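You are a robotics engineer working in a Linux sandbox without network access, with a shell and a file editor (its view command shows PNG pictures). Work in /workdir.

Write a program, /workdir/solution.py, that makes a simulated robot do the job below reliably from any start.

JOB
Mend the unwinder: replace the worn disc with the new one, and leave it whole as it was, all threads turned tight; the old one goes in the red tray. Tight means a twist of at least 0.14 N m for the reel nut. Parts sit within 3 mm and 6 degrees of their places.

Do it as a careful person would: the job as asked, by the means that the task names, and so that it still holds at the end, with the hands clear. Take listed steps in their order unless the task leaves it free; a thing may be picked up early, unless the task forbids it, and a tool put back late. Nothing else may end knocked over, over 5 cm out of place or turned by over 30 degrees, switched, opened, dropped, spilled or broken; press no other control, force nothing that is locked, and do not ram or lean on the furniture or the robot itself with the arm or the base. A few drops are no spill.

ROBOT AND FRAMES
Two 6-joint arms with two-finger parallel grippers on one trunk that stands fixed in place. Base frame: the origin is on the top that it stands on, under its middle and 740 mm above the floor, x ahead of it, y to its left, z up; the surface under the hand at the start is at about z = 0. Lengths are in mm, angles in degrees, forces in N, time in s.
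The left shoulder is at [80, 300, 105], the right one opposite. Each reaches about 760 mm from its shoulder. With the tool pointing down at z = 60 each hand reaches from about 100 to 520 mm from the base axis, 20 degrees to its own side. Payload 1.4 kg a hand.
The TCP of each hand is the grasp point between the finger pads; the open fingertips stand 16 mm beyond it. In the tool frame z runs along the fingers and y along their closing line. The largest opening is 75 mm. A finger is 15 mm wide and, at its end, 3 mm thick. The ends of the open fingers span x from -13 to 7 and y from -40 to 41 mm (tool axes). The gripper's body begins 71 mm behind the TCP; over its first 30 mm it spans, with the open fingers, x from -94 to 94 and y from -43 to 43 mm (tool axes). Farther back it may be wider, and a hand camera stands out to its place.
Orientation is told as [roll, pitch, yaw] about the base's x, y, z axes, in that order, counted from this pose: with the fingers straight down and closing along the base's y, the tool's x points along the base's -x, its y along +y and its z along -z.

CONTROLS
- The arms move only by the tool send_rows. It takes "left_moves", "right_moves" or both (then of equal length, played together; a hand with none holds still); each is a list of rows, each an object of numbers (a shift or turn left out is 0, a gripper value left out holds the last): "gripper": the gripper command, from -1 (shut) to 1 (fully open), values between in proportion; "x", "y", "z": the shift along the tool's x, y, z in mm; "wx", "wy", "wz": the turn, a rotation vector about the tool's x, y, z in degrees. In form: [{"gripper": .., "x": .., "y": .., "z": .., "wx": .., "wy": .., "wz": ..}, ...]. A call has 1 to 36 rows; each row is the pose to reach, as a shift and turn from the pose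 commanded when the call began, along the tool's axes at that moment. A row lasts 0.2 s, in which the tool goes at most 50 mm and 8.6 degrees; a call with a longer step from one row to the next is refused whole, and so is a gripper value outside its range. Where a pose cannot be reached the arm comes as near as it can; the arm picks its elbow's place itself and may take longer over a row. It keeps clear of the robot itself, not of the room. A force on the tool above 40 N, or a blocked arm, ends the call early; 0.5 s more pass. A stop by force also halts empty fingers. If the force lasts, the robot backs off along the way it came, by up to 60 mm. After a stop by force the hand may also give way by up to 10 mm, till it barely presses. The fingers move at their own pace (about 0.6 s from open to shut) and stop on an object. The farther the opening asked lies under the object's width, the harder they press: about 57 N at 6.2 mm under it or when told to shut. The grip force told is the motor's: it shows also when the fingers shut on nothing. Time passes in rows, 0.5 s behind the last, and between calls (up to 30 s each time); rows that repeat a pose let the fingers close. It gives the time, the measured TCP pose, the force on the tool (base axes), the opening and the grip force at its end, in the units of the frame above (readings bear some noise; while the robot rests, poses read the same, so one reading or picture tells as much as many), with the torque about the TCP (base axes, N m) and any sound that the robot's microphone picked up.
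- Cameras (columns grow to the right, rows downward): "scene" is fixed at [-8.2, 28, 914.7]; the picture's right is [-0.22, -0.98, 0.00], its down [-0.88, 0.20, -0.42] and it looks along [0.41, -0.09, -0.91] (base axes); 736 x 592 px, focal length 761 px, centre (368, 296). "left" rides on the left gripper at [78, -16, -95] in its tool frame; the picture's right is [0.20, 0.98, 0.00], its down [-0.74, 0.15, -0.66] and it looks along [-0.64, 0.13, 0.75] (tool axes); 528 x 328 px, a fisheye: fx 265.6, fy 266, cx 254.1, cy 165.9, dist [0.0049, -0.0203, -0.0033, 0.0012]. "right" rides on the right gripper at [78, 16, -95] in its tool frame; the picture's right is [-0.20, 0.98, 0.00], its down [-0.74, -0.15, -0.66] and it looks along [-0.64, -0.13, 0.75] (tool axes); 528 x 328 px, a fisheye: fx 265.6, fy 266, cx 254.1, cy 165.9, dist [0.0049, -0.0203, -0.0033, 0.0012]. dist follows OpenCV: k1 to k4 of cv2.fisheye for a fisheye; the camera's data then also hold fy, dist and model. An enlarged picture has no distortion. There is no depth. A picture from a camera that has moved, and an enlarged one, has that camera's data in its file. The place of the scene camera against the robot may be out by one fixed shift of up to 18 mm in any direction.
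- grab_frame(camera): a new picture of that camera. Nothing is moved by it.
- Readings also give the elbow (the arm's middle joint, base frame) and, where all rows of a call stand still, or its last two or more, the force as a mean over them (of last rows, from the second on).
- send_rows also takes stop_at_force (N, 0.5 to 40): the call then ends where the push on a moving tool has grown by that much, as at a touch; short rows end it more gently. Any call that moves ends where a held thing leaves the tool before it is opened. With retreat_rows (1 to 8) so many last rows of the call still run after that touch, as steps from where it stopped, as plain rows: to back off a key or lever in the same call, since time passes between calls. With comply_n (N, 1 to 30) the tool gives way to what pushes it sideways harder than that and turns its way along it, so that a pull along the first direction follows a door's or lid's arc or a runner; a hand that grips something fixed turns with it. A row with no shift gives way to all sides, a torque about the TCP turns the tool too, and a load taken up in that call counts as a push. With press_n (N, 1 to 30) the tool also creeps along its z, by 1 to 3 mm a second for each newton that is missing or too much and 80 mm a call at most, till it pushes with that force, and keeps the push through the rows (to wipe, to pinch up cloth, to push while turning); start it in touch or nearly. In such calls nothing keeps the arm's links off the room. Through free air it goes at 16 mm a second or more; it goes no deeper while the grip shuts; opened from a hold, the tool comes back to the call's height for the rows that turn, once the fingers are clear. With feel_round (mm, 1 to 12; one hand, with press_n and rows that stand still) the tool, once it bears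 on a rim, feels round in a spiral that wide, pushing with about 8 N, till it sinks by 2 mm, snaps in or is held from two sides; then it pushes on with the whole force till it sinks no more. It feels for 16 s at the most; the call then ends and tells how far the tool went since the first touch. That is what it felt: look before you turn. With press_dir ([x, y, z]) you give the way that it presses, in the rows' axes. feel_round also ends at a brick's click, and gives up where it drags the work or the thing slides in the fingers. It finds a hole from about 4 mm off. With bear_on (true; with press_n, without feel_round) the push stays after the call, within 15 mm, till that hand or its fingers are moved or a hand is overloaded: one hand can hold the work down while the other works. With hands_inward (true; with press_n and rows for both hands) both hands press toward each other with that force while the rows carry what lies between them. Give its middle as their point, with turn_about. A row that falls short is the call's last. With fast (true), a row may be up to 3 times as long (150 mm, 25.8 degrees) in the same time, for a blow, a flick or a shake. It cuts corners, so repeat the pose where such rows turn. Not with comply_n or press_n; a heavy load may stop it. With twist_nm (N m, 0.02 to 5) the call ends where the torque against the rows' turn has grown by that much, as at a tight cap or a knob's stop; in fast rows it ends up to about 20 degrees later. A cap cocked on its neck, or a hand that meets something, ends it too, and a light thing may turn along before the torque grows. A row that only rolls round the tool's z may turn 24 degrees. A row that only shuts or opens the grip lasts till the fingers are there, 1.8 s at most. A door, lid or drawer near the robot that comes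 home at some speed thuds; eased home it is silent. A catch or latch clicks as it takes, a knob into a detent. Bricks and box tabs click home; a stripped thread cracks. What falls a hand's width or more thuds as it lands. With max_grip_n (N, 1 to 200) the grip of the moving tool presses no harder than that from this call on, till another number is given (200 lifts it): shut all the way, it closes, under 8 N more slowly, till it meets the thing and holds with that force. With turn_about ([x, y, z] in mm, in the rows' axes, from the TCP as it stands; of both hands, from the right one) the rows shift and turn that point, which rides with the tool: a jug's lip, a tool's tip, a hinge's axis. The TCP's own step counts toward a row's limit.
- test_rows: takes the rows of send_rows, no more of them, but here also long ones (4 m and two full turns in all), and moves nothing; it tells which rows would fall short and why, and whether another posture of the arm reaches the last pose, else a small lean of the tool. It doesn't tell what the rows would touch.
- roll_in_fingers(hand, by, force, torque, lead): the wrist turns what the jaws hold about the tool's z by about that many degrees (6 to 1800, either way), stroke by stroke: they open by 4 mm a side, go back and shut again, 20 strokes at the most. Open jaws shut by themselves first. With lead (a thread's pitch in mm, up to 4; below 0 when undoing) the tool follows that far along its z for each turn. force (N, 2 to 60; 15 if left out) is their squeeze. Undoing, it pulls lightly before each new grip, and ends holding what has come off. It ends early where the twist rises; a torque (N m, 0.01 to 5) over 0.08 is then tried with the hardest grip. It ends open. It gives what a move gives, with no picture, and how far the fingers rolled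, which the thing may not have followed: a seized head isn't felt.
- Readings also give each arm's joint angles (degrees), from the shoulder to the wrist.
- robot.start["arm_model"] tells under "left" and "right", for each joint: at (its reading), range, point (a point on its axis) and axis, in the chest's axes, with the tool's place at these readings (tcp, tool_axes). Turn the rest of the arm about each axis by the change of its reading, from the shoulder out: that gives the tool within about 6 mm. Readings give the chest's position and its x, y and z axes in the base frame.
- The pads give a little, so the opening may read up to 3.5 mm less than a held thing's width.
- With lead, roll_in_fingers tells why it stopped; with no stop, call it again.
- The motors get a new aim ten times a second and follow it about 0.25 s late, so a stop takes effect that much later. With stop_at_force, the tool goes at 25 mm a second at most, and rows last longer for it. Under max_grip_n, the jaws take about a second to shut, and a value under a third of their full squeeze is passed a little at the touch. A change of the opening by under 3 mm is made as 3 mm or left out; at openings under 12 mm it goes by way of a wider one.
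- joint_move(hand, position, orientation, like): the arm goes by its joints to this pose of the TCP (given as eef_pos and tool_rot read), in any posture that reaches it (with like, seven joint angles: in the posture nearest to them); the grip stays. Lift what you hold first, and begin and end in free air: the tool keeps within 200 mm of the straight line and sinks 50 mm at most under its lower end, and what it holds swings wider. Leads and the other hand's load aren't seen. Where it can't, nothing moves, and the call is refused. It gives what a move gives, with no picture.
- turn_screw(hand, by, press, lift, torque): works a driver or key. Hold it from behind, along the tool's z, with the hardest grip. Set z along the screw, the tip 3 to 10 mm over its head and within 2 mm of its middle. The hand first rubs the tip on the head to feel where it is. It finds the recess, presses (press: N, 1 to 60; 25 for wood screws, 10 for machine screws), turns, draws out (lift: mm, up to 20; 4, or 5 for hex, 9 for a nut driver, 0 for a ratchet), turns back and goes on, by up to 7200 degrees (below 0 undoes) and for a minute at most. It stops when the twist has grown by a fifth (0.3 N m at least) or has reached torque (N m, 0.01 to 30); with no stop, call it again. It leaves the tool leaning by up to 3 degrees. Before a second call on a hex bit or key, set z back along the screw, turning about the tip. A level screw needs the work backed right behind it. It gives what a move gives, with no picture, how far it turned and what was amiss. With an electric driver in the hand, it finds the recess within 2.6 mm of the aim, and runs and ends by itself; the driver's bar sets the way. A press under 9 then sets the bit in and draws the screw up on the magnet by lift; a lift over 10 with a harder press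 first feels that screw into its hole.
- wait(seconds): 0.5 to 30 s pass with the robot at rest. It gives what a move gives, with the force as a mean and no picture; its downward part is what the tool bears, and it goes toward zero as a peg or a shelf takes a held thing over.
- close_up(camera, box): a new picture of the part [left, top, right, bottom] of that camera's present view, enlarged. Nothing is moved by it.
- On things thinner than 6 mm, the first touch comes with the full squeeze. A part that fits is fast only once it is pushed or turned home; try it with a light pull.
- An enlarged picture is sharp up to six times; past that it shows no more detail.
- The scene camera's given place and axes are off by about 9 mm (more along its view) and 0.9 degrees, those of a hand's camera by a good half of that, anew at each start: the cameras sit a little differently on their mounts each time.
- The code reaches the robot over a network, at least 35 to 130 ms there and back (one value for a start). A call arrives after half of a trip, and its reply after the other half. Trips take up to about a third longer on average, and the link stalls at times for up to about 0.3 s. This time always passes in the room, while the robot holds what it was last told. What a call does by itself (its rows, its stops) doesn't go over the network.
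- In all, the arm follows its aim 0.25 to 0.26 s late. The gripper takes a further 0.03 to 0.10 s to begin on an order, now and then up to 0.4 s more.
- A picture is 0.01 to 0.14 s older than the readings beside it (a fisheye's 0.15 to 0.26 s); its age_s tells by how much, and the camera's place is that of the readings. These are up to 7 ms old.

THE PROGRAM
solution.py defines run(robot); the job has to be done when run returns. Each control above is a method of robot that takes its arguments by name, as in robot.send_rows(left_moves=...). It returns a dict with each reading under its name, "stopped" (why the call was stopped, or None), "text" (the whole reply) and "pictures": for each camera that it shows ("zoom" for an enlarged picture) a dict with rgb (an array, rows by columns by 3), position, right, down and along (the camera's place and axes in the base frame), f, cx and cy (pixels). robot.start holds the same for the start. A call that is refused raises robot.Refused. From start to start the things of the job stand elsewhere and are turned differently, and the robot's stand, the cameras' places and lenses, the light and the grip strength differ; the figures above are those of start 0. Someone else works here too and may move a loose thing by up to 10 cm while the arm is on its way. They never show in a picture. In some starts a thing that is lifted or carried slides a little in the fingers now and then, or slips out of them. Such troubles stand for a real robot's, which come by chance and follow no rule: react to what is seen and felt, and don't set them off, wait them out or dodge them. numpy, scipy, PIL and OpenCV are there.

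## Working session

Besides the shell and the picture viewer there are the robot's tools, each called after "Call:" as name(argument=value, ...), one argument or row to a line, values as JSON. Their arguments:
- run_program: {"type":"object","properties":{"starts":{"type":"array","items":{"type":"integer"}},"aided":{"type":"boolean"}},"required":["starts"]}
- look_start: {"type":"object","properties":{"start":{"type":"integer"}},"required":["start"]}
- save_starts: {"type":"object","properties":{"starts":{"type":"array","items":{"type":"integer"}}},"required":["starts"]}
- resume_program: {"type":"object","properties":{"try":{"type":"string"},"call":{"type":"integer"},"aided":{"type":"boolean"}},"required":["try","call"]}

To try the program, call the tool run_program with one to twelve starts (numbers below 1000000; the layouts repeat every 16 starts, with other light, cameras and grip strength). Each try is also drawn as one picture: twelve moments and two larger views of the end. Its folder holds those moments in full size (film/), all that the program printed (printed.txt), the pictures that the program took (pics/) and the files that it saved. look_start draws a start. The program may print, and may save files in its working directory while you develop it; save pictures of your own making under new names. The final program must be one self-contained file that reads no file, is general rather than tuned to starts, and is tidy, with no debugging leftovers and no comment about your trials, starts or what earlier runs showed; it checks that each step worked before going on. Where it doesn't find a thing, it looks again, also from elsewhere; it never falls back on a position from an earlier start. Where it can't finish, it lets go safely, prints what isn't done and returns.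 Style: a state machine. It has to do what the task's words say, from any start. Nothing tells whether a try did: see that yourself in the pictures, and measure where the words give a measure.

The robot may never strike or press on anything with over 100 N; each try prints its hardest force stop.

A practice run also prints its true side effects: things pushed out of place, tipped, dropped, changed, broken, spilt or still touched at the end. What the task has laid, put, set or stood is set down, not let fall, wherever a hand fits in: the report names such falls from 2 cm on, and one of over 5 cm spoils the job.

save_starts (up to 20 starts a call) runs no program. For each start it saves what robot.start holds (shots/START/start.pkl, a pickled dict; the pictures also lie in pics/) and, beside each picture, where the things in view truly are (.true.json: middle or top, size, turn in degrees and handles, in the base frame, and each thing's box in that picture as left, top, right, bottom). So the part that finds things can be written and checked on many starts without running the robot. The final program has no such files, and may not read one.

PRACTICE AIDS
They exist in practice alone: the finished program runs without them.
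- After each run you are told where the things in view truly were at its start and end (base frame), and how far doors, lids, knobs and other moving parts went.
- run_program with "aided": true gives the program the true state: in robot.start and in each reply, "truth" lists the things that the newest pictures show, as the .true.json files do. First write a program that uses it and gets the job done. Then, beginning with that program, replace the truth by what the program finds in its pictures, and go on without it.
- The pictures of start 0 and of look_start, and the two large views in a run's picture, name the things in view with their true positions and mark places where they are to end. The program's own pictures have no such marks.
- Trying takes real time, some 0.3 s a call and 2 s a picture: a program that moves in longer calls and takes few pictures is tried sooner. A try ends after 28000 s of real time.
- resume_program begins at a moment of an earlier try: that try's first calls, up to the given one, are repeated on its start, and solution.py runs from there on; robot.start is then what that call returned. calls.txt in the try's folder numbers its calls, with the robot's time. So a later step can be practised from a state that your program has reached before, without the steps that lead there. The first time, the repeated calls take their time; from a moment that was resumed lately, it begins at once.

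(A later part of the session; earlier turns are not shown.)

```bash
        self.missing = {}  # where the parts that have to be looked for were last
        self.failed_grasps = []
        self.tray = self.board = None

    def use(self, arm):
        """Send the other arm out of the way."""
        if self.active not in (None, arm):
            self.active.travel(self.active.lookout(REST))
        self.active = arm
        return arm

    def arms_for(self, point):
        """Both arms, the one that has that point better at hand first."""
        return sorted(self.arms, key=lambda arm: abs(apart(point, arm.foot) - 295))

    def lose(self, part, place):
        self.loose.pop(part, None)
        self.missing[part] = part.middle(place) * FLAT

    # -- seeing

    def sight(self, arm, shape, guess, play, tilt, others=(), any_turn=False, sure=SURE):
        """Where the hand camera finds a shape near the guess, or None."""
        view = arm.look(guess.at(UP * shape.middle), shape.extent + play)
        sight = locate(view, shape, guess, play, tilt, [*others, *arm.load], any_turn)
        return sight.pose if sight.quality >= sure else None

    def overlook(self, arm, point):
        """Go to where the camera looks down on that point, clear of what stands behind."""
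        way = (point - arm.foot) * FLAT
        stance = point * FLAT - unit(way) * 45
        stance[0] = np.clip(stance[0], 135, max(340, arm.station.p[0]))
        way = stance - arm.foot
        self.use(arm).travel(arm.aloft(arm.foot + unit(way) * np.clip(length(way), 175, 420), 0))

    def viewpoints(self, arms):
        if arms[0].station is None or self.board is None:
            yield self.scene
        for arm in arms:
            for inward in (20, 55, -15):
                self.use(arm).travel(arm.lookout(inward))
                yield arm
            yield self.scene

    def search(self, name, shape, heights, arms, genuine=lambda view, pose: True):
        """Look for an upright shape all over the table, from one place after the other."""
        postures = [pose for z in heights for pose in shape.turns(upright(UP * z))]
        for eye in self.viewpoints(arms):
            for guess in scan(eye.frame(), shape, postures):
                view = eye.look(guess.at(UP * shape.middle), shape.extent + 15)
                sight = locate(view, shape, guess, 10, 2)
                if sight.quality >= SURE and genuine(view, sight.pose):
                    place = view.on_level(view.project(sight.pose.p), guess.p[2])
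                    return upright(place, bearing(sight.pose.R[:, 0]))
        raise Trouble(f"the {name} is not to be seen")

    def find_unwinder(self, arms):
        return self.search("unwinder", unwinder(self.stack), [0], arms)

    def find_tray(self, arms):
        self.tray = self.search("red tray", TRAY, [0], arms,
                                lambda view, pose: RED.fills(view, pose, 60, TRAY_FLOOR))

    def find_new_disc(self):
        place = self.search(NEW_DISC.name, DISC, [0, BOARD_TOP], self.arms, NEW_DISC.shows_in)
        self.loose[NEW_DISC] = self.board = place

    def visit_tray(self, arm):
        for _ in range(3):
            self.overlook(arm, self.tray.p)
            tray = self.sight(arm, TRAY, self.tray, 40, 1.5, any_turn=True)
            if tray and abs(tray.p[2]) < 15:
                self.tray = upright(tray.p * FLAT, bearing(tray.R[:, 0]))
                return
            self.find_tray([arm])
        raise Trouble("the red tray is not where it was seen")

    def in_tray(self, part):
        return part in self.loose and np.abs(self.tray.local(self.loose[part].p)).max() < 48

    def visit_unwinder(self, arm):
        """Bring the hand over the unwinder and see where exactly it stands."""
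        shape = unwinder(self.stack)
        for _ in range(3):
            before = arm.station
            self.use(arm).travel(arm.aloft(before.p, 15))
            pose = (self.sight(arm, shape, before, 8, 1)
                    or self.sight(arm, shape, before, 35, 1, any_turn=True))
            arm.station = pose or self.find_unwinder([arm])
            if pose and apart(pose.p, before.p) < 8:
                return
        raise Trouble("the unwinder is not where it was seen")

    def sight_spindle(self, arm):
        """See once more where the unwinder stands. The parts have play on the spindle,
        so the spindle's own outline has the last word. Tells whether it was there."""
        shape = unwinder(self.stack)
        view = arm.look(arm.station.at(UP * shape.middle), shape.extent + 5)
        whole = locate(view, shape, arm.station, 8, 0.6, arm.load)
        if whole.quality < SURE:
            return False
        arm.station = whole.pose
        alone = refine(view, SPINDLE._replace(drums=shape.drums), whole.pose, 2, 0.01, arm.load,
                       spreads=(3, 2, 1.5))
        if alone.quality > 0.7 and NUT not in self.stack:
            tip, seen = (sight.pose.at(UP * SPINDLE_TIP) for sight in (whole, alone))
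            shift = view.on_level(view.project(seen), tip[2]) - tip
            arm.station = whole.pose.moved(unit(shift) * min(length(shift), 1.2))
        return True

    def sight_on_spindle(self, arm, part):
        below = unwinder({other: z for other, z in self.stack.items() if other is not part})
        guess = arm.station @ upright(UP * self.stack[part])
        pose = self.sight(arm, part.shape, guess, 8, 2, [(below, arm.station)])
        if pose is None or apart(pose.p, guess.p) > 4:
            raise Trouble(f"the {part.name} is not to be seen on the spindle")
        self.stack[part] = arm.station.local(pose.p)[2]
        return pose

    def check_grip(self, arm):
        """Make sure that the fingers still feel the part."""
        if abs(arm.opening - arm.held_width) > 5:
            part, arm.held = arm.held, None
            self.lose(part, arm.pose @ arm.in_hand)
            raise Trouble(f"the {part.name} has slipped out of the fingers")

    def check_hold(self, arm):
        """See how the part sits in the fingers. Tells whether that was to be seen."""
        shape = arm.held.shape
        arm.rest()
        self.check_grip(arm)
        view = arm.look(arm.held.middle(arm.pose @ arm.in_hand), shape.extent + 8)
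        sight = locate_held(view, shape, view.tool @ arm.in_hand, view.tool.at(PADS))
        if sight.quality >= SURE:
            arm.in_hand = view.tool.inverse() @ sight.pose
        return sight.quality >= SURE

    # -- parts that may lie anywhere, and any way up

    def examine(self, arm, part, point):
        """Look down on that point, and give the part's pose if it lies about there."""
        self.overlook(arm, point)
        view = arm.look(point * FLAT + UP * 20, part.shape.extent + 70)
        others = [(unwinder(self.stack), arm.station)]
        postures = part.postures(point * FLAT + UP * BOARD_TOP / 2)
        if REEL in self.stack and apart(point, arm.station.p) < 90:
            postures += part.postures(arm.station.at(UP * (REEL.seat + 31)))
        taken = [other.middle(place) for other, place in self.loose.items() if other is not part]
        for sight in comb(view, part.shape, part.tint, postures, 65, others):
            place, middle = sight.pose, part.middle(sight.pose)
            if (sight.quality > 0.66 and sight.evidence > 3.5 and part.shows_in(view, place)
                    and -14 < part.foot(place)[2] < (95 if apart(middle, arm.station.p) < 60 else 40)
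                    and apart(middle, arm.station.p) > 12
                    and all(length(middle - other) > 22 for other in taken)
                    and sum(apart(middle, tried.at(PADS)) < 15 for tried in self.failed_grasps) < 4):
                flipped = part.shape is DISC and place.axis[2] < 0
                return place @ Pose(UP * part.height, turn([180, 0, 0])) if flipped else place
        return None

    def look_on_spindle(self, arm, part):
        """The height at which the part sits on the spindle, or None."""
        self.use(arm).travel(arm.aloft(arm.station.p, 15).moved(UP * 8), opening=WIDEST)
        view = arm.look(arm.station.at(UP * (part.seat / 2 + 65)), part.shape.extent + 35)
        others = [(unwinder(self.stack), arm.station)]
        sights = [locate(view, part.shape, arm.station @ upright(UP * z), 8, 5, others)
                  for z in np.arange(part.seat, SPINDLE_TIP + 3, 7.5)]
        for sight in sorted(sights, key=lambda sight: -sight.evidence):
            *off, z = arm.station.local(sight.pose.p)
            if (sight.quality > 0.7 and length(off) < 4 and z > part.seat - 3
                    and part.shows_in(view, sight.pose)):
                return z
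        return None

    def find_missing(self, part):
        """Look on the spindle, then outward from where the part was last, from either side."""
        last, arm = self.missing[part], self.arms_for(self.arms[0].station.p)[0]
        height = self.look_on_spindle(arm, part) if apart(last, arm.station.p) < 70 else None
        if height is not None:
            self.stack[part] = height
            del self.missing[part]
            return
        tiles = [np.array([x, y, 0.0]) for x in range(0, 600, 110) for y in range(-660, 700, 110)]
        for side in (0, 1):
            for tile in [last] + sorted(tiles, key=lambda tile: apart(tile, last)):
                arm = sorted(self.arms, key=lambda arm: apart(tile, arm.foot))[side]
                place = self.examine(arm, part, tile) if apart(tile, arm.foot) < 650 else None
                if place:
                    self.loose[part] = place
                    del self.missing[part]
                    return
        raise Impasse(f"the {part.name} is nowhere to be seen")

'''+tail)
open('/workdir/src/55_room.py','w').write('''

# ---------------------------------------------------------------- room to work

# Balls (place in the tool's frame, radius) that stand for one finger, and for the camera.
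FINGER_BALLS = np.array([[4, 1, 13, 3], [-7, 1, 13, 3], [3, 4, -8, 5], [-21, 4, -8, 5],
                         [-3, 10, -38, 11], [-42, 10, -38, 11], [0, 20, -65, 15],
                         [-85, 20, -65, 15]], float)
CAMERA_BALLS = np.array([[78, -16, -95, 26], [78, 16, -95, 26]], float)
YAWS = (0, 20, -20, 40, -40, 55, -55, 70, -70, 85, -85)


class Block(NamedTuple):
    """Something in the way: an upright box of these half sizes, widened by a radius."""
    place: Pose
    radius: float
    top: float
    half: tuple = (0, 0)

    def beside(self, points):
        outside = np.maximum(np.abs(self.place.local(points)[..., :2]) - self.half, 0)
        return np.linalg.norm(outside, axis=-1) - self.radius

    def gap(self, points):
        beside, over = self.beside(points), points[..., 2] - self.top
        return (np.hypot(np.maximum(beside, 0), np.maximum(over, 0))
                + np.minimum(np.maximum(beside, over), 0))


class Grasp(NamedTuple):
    pose: Pose
    width: float
    cost: float = 0.0

    @property
    def opening(self):
        return min(self.width + 18, WIDEST)

    def room(self, blocks):
        finger = FINGER_BALLS + [0, self.opening / 2, 0, 0]
        balls = np.r_[finger, finger * [1, -1, 1, 1], CAMERA_BALLS]
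        points = self.pose.at(balls[:, :3])
        return min((np.min(block.gap(points) - balls[:, 3]) for block in blocks), default=99.0)


def ways_to_grasp(arm, part, place):
    """All grasps of a part. Those cost least that bring it nearest to how the spindle needs it."""
    middle, grip = part.middle(place), part.grip
    along = bearing(place.axis) - bearing(middle - arm.foot)
    level = abs(place.axis[2]) > 0.99
    for lean in (grip.lean, 30, 40, LEANS[1], 10, 0, -10, -20, LEANS[0]):
        for yaw in YAWS if level else (wrap(along), wrap(along + 180)):
            pose = arm.over(place.at(UP * grip.height), lean, yaw)
            held = lean_against(place.axis @ pose.R)
            if abs(held - grip.lean) < grip.give - 1:
                yield Grasp(pose, grip.width, abs(held - grip.lean) + abs(yaw) / 10)
                continue
            left_over = abs(held - np.clip(held, *LEANS))
            for other in part.other_grips:
                if abs(wrap(held - other.lean)) <= other.give:
                    pose = pose.moved(place.at(UP * other.height)
                                      - pose.at(PADS + [0, other.aside, 0]))
                    lowest = pose.at(FINGER[[0, 2]])[:, 2].min()
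                    pose = pose.moved(UP * max(part.foot(place)[2] + 0.5 - lowest, 0))
                    yield Grasp(pose, other.width, 35 + left_over + abs(yaw) / 10)
        if abs(place.axis[2]) < 0.3 and part is not REEL:
            for yaw in (wrap(along + 90), wrap(along - 90)):
                pose = arm.over(place.at(UP * part.height / 2) - UP * 4, lean, yaw)
                yield Grasp(pose, part.height - 1, 130 + abs(lean - 20) / 10)


'''+bare+'''class Room:
    """Where the hands and the parts have room on the bench."""

    STEP = 5
    POINTS = np.dstack(np.meshgrid(np.arange(0, 600, STEP), np.arange(-700, 700, STEP), [0.0]))

    def __init__(self, bench):
        self.bench = bench
        self.clear = {}  # for each arm, how far each point lies from anything unknown

    def blocks(self, arm, but=None):
        bench, station = self.bench, arm.station
        blocks = [Block(station, 15, 16, (60, 50)), Block(bench.board, 75, BOARD_TOP),
                  Block(bench.tray, 15, TRAY_FLOOR, (50, 50))]
        blocks += [Block(station @ upright([64 * s, 53 * s, 0]), 12, 66) for s in (1, -1)]
        blocks += [Block(bench.tray @ upright(62 * heading(a), a), 4, 30, (0, 62))
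                   for a in (0, 90, 180, 270)]
        blocks += [Block(station, radius, top) for radius, _, top in unwinder(
            {part: z for part, z in bench.stack.items() if part is not but}).drums]
        return blocks + [Block(upright(part.middle(place)), part.radius + 3,
                               part.middle(place)[2] + part.height / 2)
                         for part, place in bench.loose.items() if part is not but]

    def choose(self, arm, part, grasps, floor):
        """The best of these grasps that the arm can come down to, or None.
        What is no higher than the floor on which the part lies does not count."""
        blocks = [block for block in self.blocks(arm, part) if block.top > floor + 7]

        def cost(grasp):
            tried = sum(apart(grasp.pose.p, other.p) < 25
                        and abs(grasp.pose.R[:, 1] @ other.R[:, 1]) > 0.85
                        for other in self.bench.failed_grasps)
            room = grasp.room(blocks)
            return grasp.cost + 60 * tried + 2 * max(8 - room, 0) + 15 * max(-1 - room, 0)

        for grasp in sorted(grasps, key=cost):
            nearer = grasp.pose.moved(unit((arm.foot - grasp.pose.p) * FLAT) * 8)
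            if arm.reaches(grasp.pose) and arm.reaches(grasp.pose.moved(UP * 30)):
                if arm.can_go(*arm.way_down(grasp.pose), nearer):
                    return grasp
        return None

    def spindle_yaw(self, arm, part, lean, height):
        """How to turn the hand to move the part along the spindle at that lean, or None."""
        def pose(z, yaw):
            return arm.over(arm.station.at(UP * (z + part.grip.height)), lean, yaw)

        yaws = [yaw for yaw in YAWS if arm.reaches(pose(HIGH, yaw))]
        grasps = [Grasp(pose(height, yaw), part.grip.width, abs(yaw) / 10) for yaw in yaws]
        grasp = self.choose(arm, part, grasps, height)
        return None if grasp is None else arm.yaw_of(grasp.pose)

    def survey(self, arm):
        """See where the table is bare."""
        reach = apart(self.POINTS, arm.foot)
        known = reach < 215
        for block in self.blocks(arm):
            known |= block.beside(self.POINTS) < 28
        for inward in (60, 25, -10):
            self.bench.use(arm).travel(arm.lookout(inward), opening=WIDEST)
            known |= seen_bare(arm.frame(), self.POINTS, reach < 330)
        known = cv2.medianBlur(known.astype(np.uint8), 7)
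        self.clear[arm] = self.STEP * cv2.distanceTransform(known, cv2.DIST_L2, 5)

    def free_spots(self, arm, part, near, later=()):
        """Free spots of the table for the part, the best first, leaving room for later ones."""
        points, clear = self.POINTS[::3, ::3], self.clear[arm][::3, ::3]
        reach = apart(points, arm.foot)
        handy = (reach > 232) & (reach < 455) & (points[..., 0] > 130) & (clear > part.radius + 12)
        points, clear = points[handy], clear[handy]
        detour = apart(points, near) + np.abs(reach[handy] - 310) / 2
        blocks, spots = self.blocks(arm, part), []
        for thing in sorted([part, *later], key=lambda thing: -thing.radius):
            gaps = np.min([block.beside(points) for block in blocks], axis=0) - thing.radius - 20
            scored = []
            for point, gap, free, way in zip(points, gaps, clear, detour):
                if gap > -8:
                    hand = arm.over(point + UP * thing.grip.height, thing.grip.lean)
                    gap = min(gap, free - 75, Grasp(hand, WIDEST).room(blocks) - 10)
                    scored.append((min(gap, 15) - 0.04 * way, point))
            spots = best_of(scored, 30)
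            if thing is part or not spots:
                break
            blocks.append(Block(upright(spots[0]), thing.radius, thing.height))
        return spots
''')
open('/workdir/src/60_hands.py','w').write('''

# ---------------------------------------------------------------- handling the parts

class Hands:
    """Takes the parts, carries them and lets them go."""

    def __init__(self, bench, room):
        self.bench, self.room = bench, room

    def close_on(self, arm, part, place, grasp):
        """Go down to the grasp and shut the fingers."""
        self.bench.failed_grasps.append(grasp.pose)
        arm.settle(grasp.pose, within=1.3, stride=6, tail=5, opening=grasp.opening)
        if length(arm.pose.p - grasp.pose.p) > 5:
            raise Trouble(f"the fingers do not get down to the {part.name}")
        in_hand = arm.pose.inverse() @ place
        in_hand.p[1] = grasp.pose.local(place.p)[1]
        arm.grip(0)
        if abs(arm.opening - grasp.width) > 5:
            raise Trouble(f"the fingers missed the {part.name}")
        self.bench.failed_grasps.clear()
        arm.held, arm.in_hand, arm.held_width = part, in_hand, arm.opening

    def take_on_spindle(self, arm, part):
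        """Take hold of the topmost part on the spindle."""
        bench, grip = self.bench, part.grip
        bench.visit_unwinder(arm)
        yaw = self.room.spindle_yaw(arm, part, grip.lean, bench.stack[part])
        if yaw is None:
            raise Trouble(f"the {arm.side} hand cannot get at the {part.name}")

        def over(point):
            return arm.over(point, grip.lean, yaw)

        arm.travel(over(arm.station.at(UP * HIGH)), opening=WIDEST)
        arm.ease(over(arm.station.at(UP * (bench.stack[part] + grip.height + 22))),
                 stride=12, tail=3)
        place = bench.sight_on_spindle(arm, part)
        self.close_on(arm, part, place, Grasp(over(place.at(UP * grip.height)), grip.width))
        del bench.stack[part]
        bench.check_hold(arm)

    def take_off(self, arm, part):
        self.take_on_spindle(arm, part)
        top = arm.station.at(UP * (SPINDLE_TIP + 15))
        arm.ease(arm.presenting(top, arm.yaw_of(arm.goal)), stride=5, tail=1)
        self.bench.check_grip(arm)

    def best_grasp(self, arm, part):
        place = self.bench.loose[part]
        return self.room.choose(self.bench.use(arm), part, ways_to_grasp(arm, part, place),
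                                part.foot(place)[2])

    def pick_up(self, part, arms):
        """Take a part from where it lies, with the first of these arms that can. Gives that arm."""
        bench = self.bench
        for arm in arms:
            if not self.best_grasp(arm, part):
                continue
            place = bench.examine(arm, part, part.middle(bench.loose[part]))
            if place is None:
                bench.lose(part, bench.loose[part])
                raise Trouble(f"the {part.name} is not where it was")
            bench.loose[part] = place
            if apart(place.p, bench.tray.p) < 110 + part.radius:
                bench.tray = bench.sight(arm, TRAY, bench.tray, 25, 0.5) or bench.tray
            grasp = self.best_grasp(arm, part)
            if grasp:
                self.lift(arm, part, grasp)
                return arm
        bench.lose(part, bench.loose[part])
        raise Trouble(f"neither hand can get at the {part.name}")

    def lift(self, arm, part, grasp):
        """Come down over the part, look again from close by, take it and rise."""
        bench, guess = self.bench, self.bench.loose[part]
        top = -part.foot(Pose(-guess.p, -guess.R))[2]
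        *way, above = arm.way_down(grasp.pose)
        most = above.p[2] - grasp.pose.p[2]
        clear = min(top + 12 - grasp.pose.at(GRIP_SPOT)[2], most)
        arm.travel(*way, above, grasp.pose.moved(UP * min(clear + 30, most)), opening=WIDEST)
        arm.ease(grasp.pose.moved(UP * clear), stride=8, tail=3)
        place = bench.sight(arm, part.shape, guess, 10, 2, [(unwinder(bench.stack), arm.station)])
        if place is None:
            bench.failed_grasps.append(grasp.pose)
            raise Trouble(f"the {part.name} is not to be seen from close by")
        shift = part.middle(place) - part.middle(guess)
        self.close_on(arm, part, place, grasp._replace(pose=grasp.pose.moved(shift)))
        del bench.loose[part]
        bench.check_hold(arm)
        arm.ease(arm.goal.moved(UP * 16), tail=0)
        arm.rise()
        bench.check_grip(arm)

    def set_down(self, arm, spots):
        """Lower the held part onto the first of these spots that the hand gets to,
        until it rests. Then let go and look at it."""
        bench, part = self.bench, arm.held
        for spot in spots:
            grasps = [Grasp(arm.presenting(spot, yaw), arm.held_width, abs(yaw) / 10)
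                      for yaw in YAWS]
            grasp = self.room.choose(arm, part, grasps, spot[2])
            if grasp:
                break
        else:
            raise Trouble(f"there is no room to set the {part.name} down")
        yaw = arm.yaw_of(grasp.pose)
        top, above = arm.way_down(grasp.pose)
        arm.travel(top, above, min(above, grasp.pose.moved(UP * 30), key=lambda pose: pose.p[2]))
        bench.check_hold(arm)
        arm.ease(arm.presenting(spot + UP * 8, yaw), stride=6, tail=1)
        for depth in range(4, 30, 4):
            arm.ease(arm.presenting(spot - UP * depth, yaw), stride=2, tail=3)
            if arm.pose.p[2] - arm.goal.p[2] > 4:
                break
        else:
            raise Trouble(f"the {part.name} finds nothing to rest on")
        guess = arm.pose @ arm.in_hand
        bench.lose(part, guess)
        arm.let_go(grasp.opening)
        arm.ease(arm.goal.moved(UP * 30), stride=6, tail=1)
        if guess.axis[2] > 0.99:
            place = bench.sight(arm, part.shape, guess, 8, 3)
            if place:
                bench.loose[part] = place
                del bench.missing[part]
        arm.rise()

    def threading_yaw(self, arm, rest):
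        """The hand's turn for the spindle, or None if the part is not held the right way."""
        lean, grip = lean_against(arm.in_hand.axis), arm.held.grip
        if abs(lean - grip.lean) > grip.give or abs(arm.in_hand.axis[1]) > 0.1:
            return None
        return self.room.spindle_yaw(arm, arm.held, lean, rest)

    def thread(self, arm, rest):
        """Get the held part's hole over the spindle's tip; where it lands on the tip, lift it
        and try a little aside. Gives False if the part has to be taken anew for that."""
        bench = self.bench
        yaw = self.threading_yaw(arm, rest)
        if yaw is None:
            return False

        def at(height):
            return arm.presenting(arm.station.at(UP * height), yaw)

        arm.travel(arm.aloft(arm.station.p), at(HIGH))
        outward = bearing(arm.station.p - arm.foot) + yaw
        tries = [np.zeros(3)] * 2 + [distance * heading(outward + a) for distance in (2.0, 3.6)
                                     for a in (180, 0, 120, 240, 60, 300)]
        for aside in tries:
            if not bench.check_hold(arm) or self.threading_yaw(arm, rest) is None:
                arm.rise()
                return False
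            if not bench.sight_spindle(arm):
                bench.visit_unwinder(arm)
                raise Trouble("the spindle was not where it had been")
            arm.settle(at(SPINDLE_TIP + 10).moved(aside), at(SPINDLE_TIP + 4).moved(aside),
                       within=0.7, tail=5)
            arm.ease(at(SPINDLE_TIP - 11).moved(aside), stride=2, tail=2)
            if self.height_on_spindle(arm) < SPINDLE_TIP - 4.5:
                arm.station = arm.station.moved(aside)
                return True
            arm.ease(at(SPINDLE_TIP + 15), tail=3)
        raise Trouble(f"the {arm.held.name} does not go over the spindle's tip")

    @staticmethod
    def height_on_spindle(arm):
        return arm.station.local(arm.pose.at(arm.in_hand.p))[2]

    def seat(self, arm, rest):
        """Lower the threaded part until it rests at that height, let go and look at it."""
        bench, part, yaw = self.bench, arm.held, arm.yaw_of(arm.goal)

        def at(height):
            return arm.presenting(arm.station.at(UP * height), yaw)

        for height in [*np.arange(self.height_on_spindle(arm) - 16, rest, -20), rest - 5]:
            arm.ease(at(height), stride=3, tail=2)
            for width in (2.0, 3.5, 5.5, None):
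                reached = self.height_on_spindle(arm)
                if reached < max(height + 6, rest + 2.5):
                    break
                if width is None:
                    raise Trouble(f"the {part.name} does not go down the spindle")
                pose = at(max(height, reached - 7))
                arm.ease(*[pose.moved(width * share * heading(1050 * share))
                           for share in np.linspace(0.3, 1, 30)], at(height), tail=2)
        bench.lose(part, arm.pose @ arm.in_hand)
        arm.let_go(min(part.grip.width + 20, WIDEST))
        arm.ease(arm.goal.moved(UP * 24), stride=6, tail=1)
        arm.rise()
        bench.find_missing(part)
        if abs(bench.stack.get(part, 0) - rest) > 2.5:
            raise Trouble(f"the {part.name} does not sit in its place")


# ---------------------------------------------------------------- the nut

class NutTurner:
    """Turns the nut stroke by stroke, and sees how high it stands on the spindle."""

    TIGHT = 0.25  # N m; the 0.14 that are asked for, with a margin for the reading's errors
    OPEN = NUT.grip.width + 26

    def __init__(self, bench, arm):
        self.bench, self.arm = bench, arm
        self.friction = 0.0  # the twist that is read when the hand turns nothing
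        bench.visit_unwinder(arm)
        self.lean, self.sweep = self.widest_stroke()
        arm.ease(self.pose(0, 18), opening=WIDEST, stride=8, tail=3)
        self.measure()

    @property
    def height(self):
        return self.bench.stack[NUT]

    def pose(self, yaw, above=0.0):
        point = self.arm.station.at(UP * (self.height + NUT.grip.height + above))
        return self.arm.over(point, self.lean, yaw)

    def widest_stroke(self):
        top = self.arm.station.at(UP * (SPINDLE_TIP + NUT.grip.height))
        for sweep in (100, 85, 70, 55, 40):
            for lean in (10, 15, 20, 28):
                if self.arm.can_go(*[self.arm.over(top, lean, sweep * k) for k in (0, 1, 0, -1)]):
                    return lean, sweep
        raise Trouble("the hand has no room to turn the nut")

    def measure(self):
        if not self.bench.sight_spindle(self.arm):
            raise Trouble("the unwinder is not where it was seen")
        self.bench.sight_on_spindle(self.arm, NUT)

    def take_hold(self, yaw):
        self.arm.travel(self.pose(0, 2), self.pose(yaw, 2), opening=self.OPEN, twist=20)
        self.arm.settle(self.pose(yaw), within=2.5, tail=3)
        self.arm.grip(0)
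        if abs(self.arm.opening - NUT.grip.width) > 3.5:
            raise Trouble("the fingers missed the nut")

    def release(self):
        """Let go, turn the hand back and see how high the nut stands."""
        self.arm.let_go(self.OPEN)
        self.arm.travel(self.pose(0, 2), twist=20)
        self.measure()

    def stroke(self, way):
        """One whole stroke: way is 1 to undo the nut and -1 to do it up."""
        self.take_hold(-way * self.sweep)
        lead = way * PITCH * self.sweep / 180
        push, guard = (0, {}) if way > 0 else (-3, {"twist_nm": self.TIGHT})
        self.arm.travel(self.pose(0, push + lead / 2), self.pose(way * self.sweep, push + lead),
                        twist=11, **guard)
        self.bench.stack[NUT] += lead

    def is_free(self):
        """Try the gripped nut with a light pull."""
        goal = self.arm.goal
        self.arm.ease(goal.moved(UP * 5), tail=2)
        pulled = self.arm.pose.p[2]
        self.arm.ease(goal.moved(-UP * 2), tail=2)
        return pulled - self.arm.pose.p[2] > 2.5

    def twist_at(self, yaw, above):
        self.arm.travel(self.pose(yaw, above), twist=5)
        return self.arm.moment[2]

    def feel_friction(self):
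        self.friction = np.mean([self.twist_at(-2.5 * i, 18) for i in range(1, 11)][2:])

    def careful_stroke(self):
        """Do the nut up in small steps, feeling the twist. Tells whether it has come tight."""
        self.take_hold(self.sweep)
        yaw, step, twists = self.sweep, 2.0, [0.0, 0.0]
        while yaw - step > -self.sweep:
            yaw -= step
            twists.append(self.twist_at(yaw, -2) - self.friction)
            if np.mean(twists[-3:]) >= self.TIGHT:
                return True
            step = 8.0 if twists[-1] < 0.45 * self.TIGHT else 2.0
        return False
''')
open('/workdir/src/70_job.py','w').write('''

# ---------------------------------------------------------------- the job

class Job:
    """The state machine. A state is a step with the part that it deals with. Each step goes
    by what the bench knows, so it can be entered again after a trouble."""

    TRIES = 10
    REGRASPS = 6

    def __init__(self, robot):
        self.troubles = (Trouble, robot.Refused)
        self.bench = Bench(robot)
        self.room = Room(self.bench)
        self.hands = Hands(self.bench, self.room)
        self.main = self.helper = None  # the main arm is the one better placed for the unwinder
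        self.states = [(self.calibrate_cameras, None), (self.calibrate_arms, None),
                       (self.survey, None), (self.unscrew, NUT),
                       *[(self.park, part) for part in (NUT, BUSH, REEL, HUB)],
                       (self.discard, WORN_DISC),
                       *[(self.fit, part) for part in MENDED_STACK],
                       (self.tighten, NUT), (self.inspect, None)]

    def run(self):
        failures = 0
        while self.states and failures < self.TRIES:
            step, part = self.states[0]
            try:
                if failures:
                    self.recover()
                step(part)
                self.states.pop(0)
                failures = 0
            except self.troubles as trouble:
                print(f"Trouble: {trouble}.")
                failures += self.TRIES // 2 if isinstance(trouble, Impasse) else 1
        if self.states:
            self.give_up()
        else:
            print("The unwinder is mended, its nut is tight and the worn disc is in the tray.")

    # -- after a trouble

    def recover(self):
        """Bring the working hand back to carrying height, with its part if it still has it."""
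        arm = self.bench.active
        arm.rest()
        if arm.held:
            with suppress(Trouble):
                self.bench.check_grip(arm)
        arm.sag = np.clip(arm.sag, -0.4, 0.4)
        if not arm.held:
            arm.let_go(np.clip(arm.opening + (16 if arm.squeeze > 5 else 0), 30, WIDEST))
        arm.ease(arm.way_down(arm.pose)[1], stride=6, tail=1)
        arm.rise()
        arm.resync(arm.command)

    def give_up(self):
        """Set down what is held, clear the hands and tell what is left to do."""
        arm = self.bench.active
        with suppress(*self.troubles):
            self.recover()
        with suppress(*self.troubles):
            if arm.held:
                self.put_aside(arm)
            self.bench.use(None)
        steps = [step.__name__.replace("_", " ") + (f" the {part.name}" if part else "")
                 for step, part in self.states]
        print(f"Not done: {'; '.join(steps)}.")

    # -- shared moves

    def fetch(self, part, arms):
        """Get the part into a hand from wherever it is. Gives that arm."""
        bench = self.bench
        if bench.active.held:
            return bench.active
        if part in bench.missing:
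            bench.find_missing(part)
        if part in bench.stack:
            self.hands.take_off(arms[0], part)
            return arms[0]
        return self.hands.pick_up(part, arms)

    def put_aside(self, arm):
        """Set the held part down near by, where it can be taken anew."""
        near = (arm.pose.p + arm.station.p) / 2
        self.hands.set_down(arm, self.room.free_spots(arm, arm.held, near))

    # -- the states

    def calibrate_cameras(self, _):
        for arm in self.bench.arms:
            self.bench.use(arm).learn_mount()
            arm.resync(arm.q)
            arm.rise()
            arm.calibrate_camera()
            arm.travel(arm.lookout(REST).moved(UP * 15))
            arm.learn_table()

    def calibrate_arms(self, _):
        bench = self.bench
        guess = bench.find_unwinder(bench.arms)
        self.main, self.helper = bench.arms_for(guess.p)
        for arm in (self.helper, self.main):
            if arm.station is None:
                bench.calibrate(arm, guess)

    def survey(self, _):
        bench = self.bench
        bench.use(self.helper)
        bench.find_tray(bench.arms[::-1])
        bench.find_new_disc()
        self.room.survey(self.helper)

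    def unscrew(self, _):
        turner = NutTurner(self.bench, self.main)
        for _ in range(40):
            turner.stroke(1)
            free = turner.height > THREAD_START - 2 and turner.is_free()
            turner.release()
            if free:
                self.main.rise()
                return
        raise Impasse("the nut does not come off")

    def park(self, part):
        """Until the part lies somewhere clear of the unwinder."""
        bench, arm = self.bench, self.main
        for _ in range(self.REGRASPS):
            if part in bench.missing:
                bench.find_missing(part)
            if part in bench.loose and apart(bench.loose[part].p, arm.station.p) > 75 + part.radius:
                return
            if not bench.active.held:
                self.room.survey(arm)
            later = [other for other in bench.stack if other not in (part, WORN_DISC)]
            spots = self.room.free_spots(arm, part, arm.station.p, later)
            if self.fetch(part, [arm, self.helper]) is arm:
                self.hands.set_down(arm, spots)
            else:
                self.put_aside(self.helper)
        raise Trouble(f"the {part.name} does not stay where it is put")

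    def discard(self, part):
        """Until the part has been set down in the red tray."""
        bench = self.bench
        arms = bench.arms_for(bench.tray.p)
        for _ in range(self.REGRASPS):
            arm = self.fetch(part, arms)
            if arm is not arms[0]:
                self.put_aside(arm)
                continue
            bench.visit_tray(arm)
            self.hands.set_down(arm, [bench.tray.at(UP * TRAY_FLOOR)])
            if part in bench.missing:
                bench.find_missing(part)
            if bench.in_tray(part):
                return
        raise Trouble(f"the {part.name} does not stay in the tray")

    def fit(self, part):
        """Until the part has been seated on the spindle."""
        bench, hands = self.bench, self.hands
        rest = THREAD_START if part is NUT else part.seat
        for _ in range(self.REGRASPS):
            if part in bench.missing:
                bench.find_missing(part)
            if part in bench.stack:
                hands.take_on_spindle(self.main, part)
                return hands.seat(self.main, rest)
            arms = [self.main, self.helper]
            if part in bench.loose and apart(bench.loose[part].p, self.main.foot) > 465:
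                arms.reverse()
            arm = self.fetch(part, arms)
            if hands.thread(arm, rest):
                return hands.seat(arm, rest)
            self.put_aside(arm)
        raise Trouble(f"the {part.name} cannot be taken the right way up")

    def tighten(self, _):
        turner = NutTurner(self.bench, self.main)
        turner.feel_friction()
        for _ in range(45):
            tight = False
            if turner.height > NUT.seat + 1.3:
                turner.stroke(-1)
            else:
                tight = turner.careful_stroke()
            turner.release()
            if tight:
                self.main.rise()
                return
        raise Impasse("the nut does not come tight")

    def inspect(self, _):
        """See that the nut is down on its seat and the worn disc in the tray; clear the hands."""
        bench = self.bench
        bench.visit_unwinder(self.main)
        bench.sight_on_spindle(self.main, NUT)
        if abs(bench.stack[NUT] - NUT.seat) > 2.5:
            raise Impasse("the nut is not down on its seat")
        if WORN_DISC in bench.loose:
            bench.lose(WORN_DISC, bench.loose[WORN_DISC])
            bench.find_missing(WORN_DISC)
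            bench.visit_tray(bench.active)
        if not bench.in_tray(WORN_DISC):
            self.discard(WORN_DISC)
        bench.use(None)


def run(robot):
    Job(robot).run()
''')
exec(open('/workdir/dev/ed.py').read())
sub(10,"from copy import copy\n","from contextlib import suppress\nfrom copy import copy\n")
sub(10,'''    """A step did not work out."""
''','''    """A step did not work out."""


class Impasse(Trouble):
    """A trouble that is not worth many more tries."""
''')
sub(30,'''    def postures(self, point):''','''    def shows_in(self, view, place):
        """Whether the view has the part's colour at that place."""
        return any(self.tint.fills(view, place, grip.width / 2, grip.height)
                   for grip in self.other_grips)

    def postures(self, point):''')
sub(30,"def unwinder(stack, bare=BARE_UNWINDER):","def unwinder(stack):")
sub(30,"    return bare._replace(edges=bare.edges + edges, drums=bare.drums + drums)","    return BARE_UNWINDER._replace(edges=BARE_UNWINDER.edges + edges,\n                                  drums=BARE_UNWINDER.drums + drums)")
span(40,"    @property\n    def yaw(self):","    def dead_band",'''    def yaw_of(self, pose):
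        return wrap(bearing(pose.R[:, 1]) - 90 - bearing(pose.at(GRIP_SPOT) - self.foot))

    @property
    def load(self):
        """The held part, as something that hides other things."""
        return [(self.held.shape, self.pose @ self.in_hand)] if self.held else []

''')
sub(40,"    def travel(self, *goals, opening=None, stride=30.0, twist=7.5):","    def travel(self, *goals, opening=None, stride=30.0, twist=7.5, **options):")
sub(40,"        self.play(path, opening, fast=True)","        self.play(path, opening, fast=True, **options)")
E
cat > dev/main.py <<'E'
def print(*a): log('PRINT',*a)
def _framed(s,v,*a,**k): keep(kind='view',side=getattr(s,'side','scene'),tag=_who(),view=packview(v),truth=_n[2])
_wrap(Arm,'frame',_framed);_wrap(SceneCamera,'frame',_framed);_wrap(SceneCamera,'look',_framed)
_wrap(Arm,'calibrate_joints',lambda s,r,*a:log('  cal',s.zeros,s.station.p,r.p,turn_vector(r.R)))
_wrap(Arm,'calibrate_camera',lambda s,r:log('  cam',r,s.mount_error.p))
_wrap(Arm,'feel_friction',lambda s,r:log('  stick',s.stickiness*10))
_wrap(Bench,'search',lambda s,r,n,*a:(log('FOUND',n,r.p,round(bearing(r.R[:,0]))),tell(n+' base' if n=='unwinder' else n)))
_tn=lambda p:'string reel' if p is REEL else p.name
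_wrap(Bench,'examine',lambda s,r,A,p,pt:(log('EXAM',A.side[0],p.name,pt[:2],'->',r and (p.middle(r),round(angle_between(r.axis,UP)),round(bearing(r.axis)))),r and tell(_tn(p))))
_wrap(Bench,'look_on_spindle',lambda s,r,A,p:log('ONSP',p.name,r))
_wrap(Room,'choose',lambda s,r,A,p,*a:r and log('  CHOSE',_who()[:24],A.side[0],'yaw',round(A.yaw_of(r.pose)),'lean',round(lean_against(UP@r.pose.R)),'w',round(r.width),'cost',round(r.cost),'at',r.pose.at(GRIP_SPOT)))
_wrap(Room,'survey',lambda s,r,A:cv2.imwrite(f'bare{_n[0]}.png',np.clip(s.clear[A]*2+60*(s.clear[A]>0),0,255).astype(np.uint8).T[::-1,::-1]))
_wrap(Bench,'check_hold',lambda s,r,A:log('  HOLD',r,A.held.name,A.in_hand.local(GRIP_SPOT),'lean',round(lean_against(A.in_hand.axis),1),'roll',round(57.3*A.in_hand.axis[1],1)))
_wrap(NutTurner,'measure',lambda s,r:log('NUT',round(s.height,2),s.lean,s.sweep))
_wrap(NutTurner,'is_free',lambda s,r:log('FREE',r,round(s.height,2)))
_wrap(NutTurner,'twist_at',lambda s,r,y,a:log('TW',y,r,round(s.friction,3)))
_wrap(Hands,'thread',lambda s,r,*a:log('THREAD',r))
def _note(view,shape,s,guess,others=()):
    o=Outline(view,shape,s.pose,others);ok=np.zeros(0,bool);m=UP*shape.middle
    if len(o.points): e,w=o.search(1.5);ok=(w>0)&(np.abs(e)<1.2)
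    log('  see',_who(),f'q={s.quality:.2f} n={len(ok)}','at',s.pose.p,'off',s.pose.at(m)-guess.at(m),turn_vector(s.pose.R@guess.R.T))
    keep(kind='fit',pose=tuple(s.pose),guess=tuple(guess),q=s.quality,uv=o.pixels,ok=ok,middle=shape.middle)
_comb=comb;_held=locate_held
def comb(view,shape,tint,postures,reach,others=()):
    g=globals();noisy=g['locate'];g['locate']=_locate
    try: S=_comb(view,shape,tint,postures,reach,others)
    finally: g['locate']=noisy
    if S: _note(view,shape,S[0],postures[0],others)
    return S
def locate_held(view,shape,guess,pivot): s=_held(view,shape,guess,pivot);_note(view,shape,s,guess);return s
_wrap(Bench,'sight_spindle',lambda s,r,A:keep(kind='fit',pose=tuple(A.station),uv=[],ok=[],q=1,middle=0))
import functools
def _state(name):
    f=getattr(Job,name)
    @functools.wraps(f)
    def g(s,*a):
        checkpoint(s);log('STATE',name,getattr(a[0],'name','') if a else '',f'real {time.time()-_t0:.0f}')
        try: return f(s,*a)
        except Trouble: raise
        except Exception: log('Error',traceback.format_exc(limit=-3));raise
    setattr(Job,name,g)
_t0=time.time()
for _k in 'calibrate_cameras calibrate_arms survey unscrew park discard fit tighten inspect recover give_up'.split(): _state(_k)
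def run(robot):
    robot=Spy(robot);job=restore(robot) if 'STATE' in globals() else Job(robot)
    if 'STOP_AFTER' in globals(): job.states=job.states[:STOP_AFTER]
    try:
        if 'RECOVER' in globals(): job.recover()
        job.run()
    except SystemExit: pass
    checkpoint(job);log('END',f'real {time.time()-_t0:.0f}')
E
python3 - <<'E'
s=open('/workdir/dev/debug.py').read()
s=s.replace("        if isinstance(o,Spy): return 'ROBOT'\n","        if isinstance(o,Spy): return 'ROBOT'\n        if isinstance(o,type) and o.__name__=='Refused': return 'REFUSED'\n")
s=s.replace("return robot if k=='ROBOT' else","return robot if k=='ROBOT' else robot.Refused if k=='REFUSED' else")
s=s.replace("'locate','<listcomp>')","'locate','<listcomp>','_note','comb','locate_held','_framed')")
s=s.replace("s.last=r\n","s.last=r\n            if _n[0]>globals().get('MAX_CALLS',2500): log('Error TOO LONG');raise SystemExit\n")
open('/workdir/dev/debug.py','w').write(s)
E
./b.sh && python3 -m pyflakes solution.py; ./b.sh dev/main.py; wc -l src/*
```

```text
  114 src/10_basics.py
  381 src/20_vision.py
  119 src/30_parts.py
  429 src/40_arm.py
  244 src/50_bench.py
  168 src/55_room.py
  283 src/60_hands.py
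  214 src/70_job.py
 1952 total
python3.13: No module named pyflakes
```

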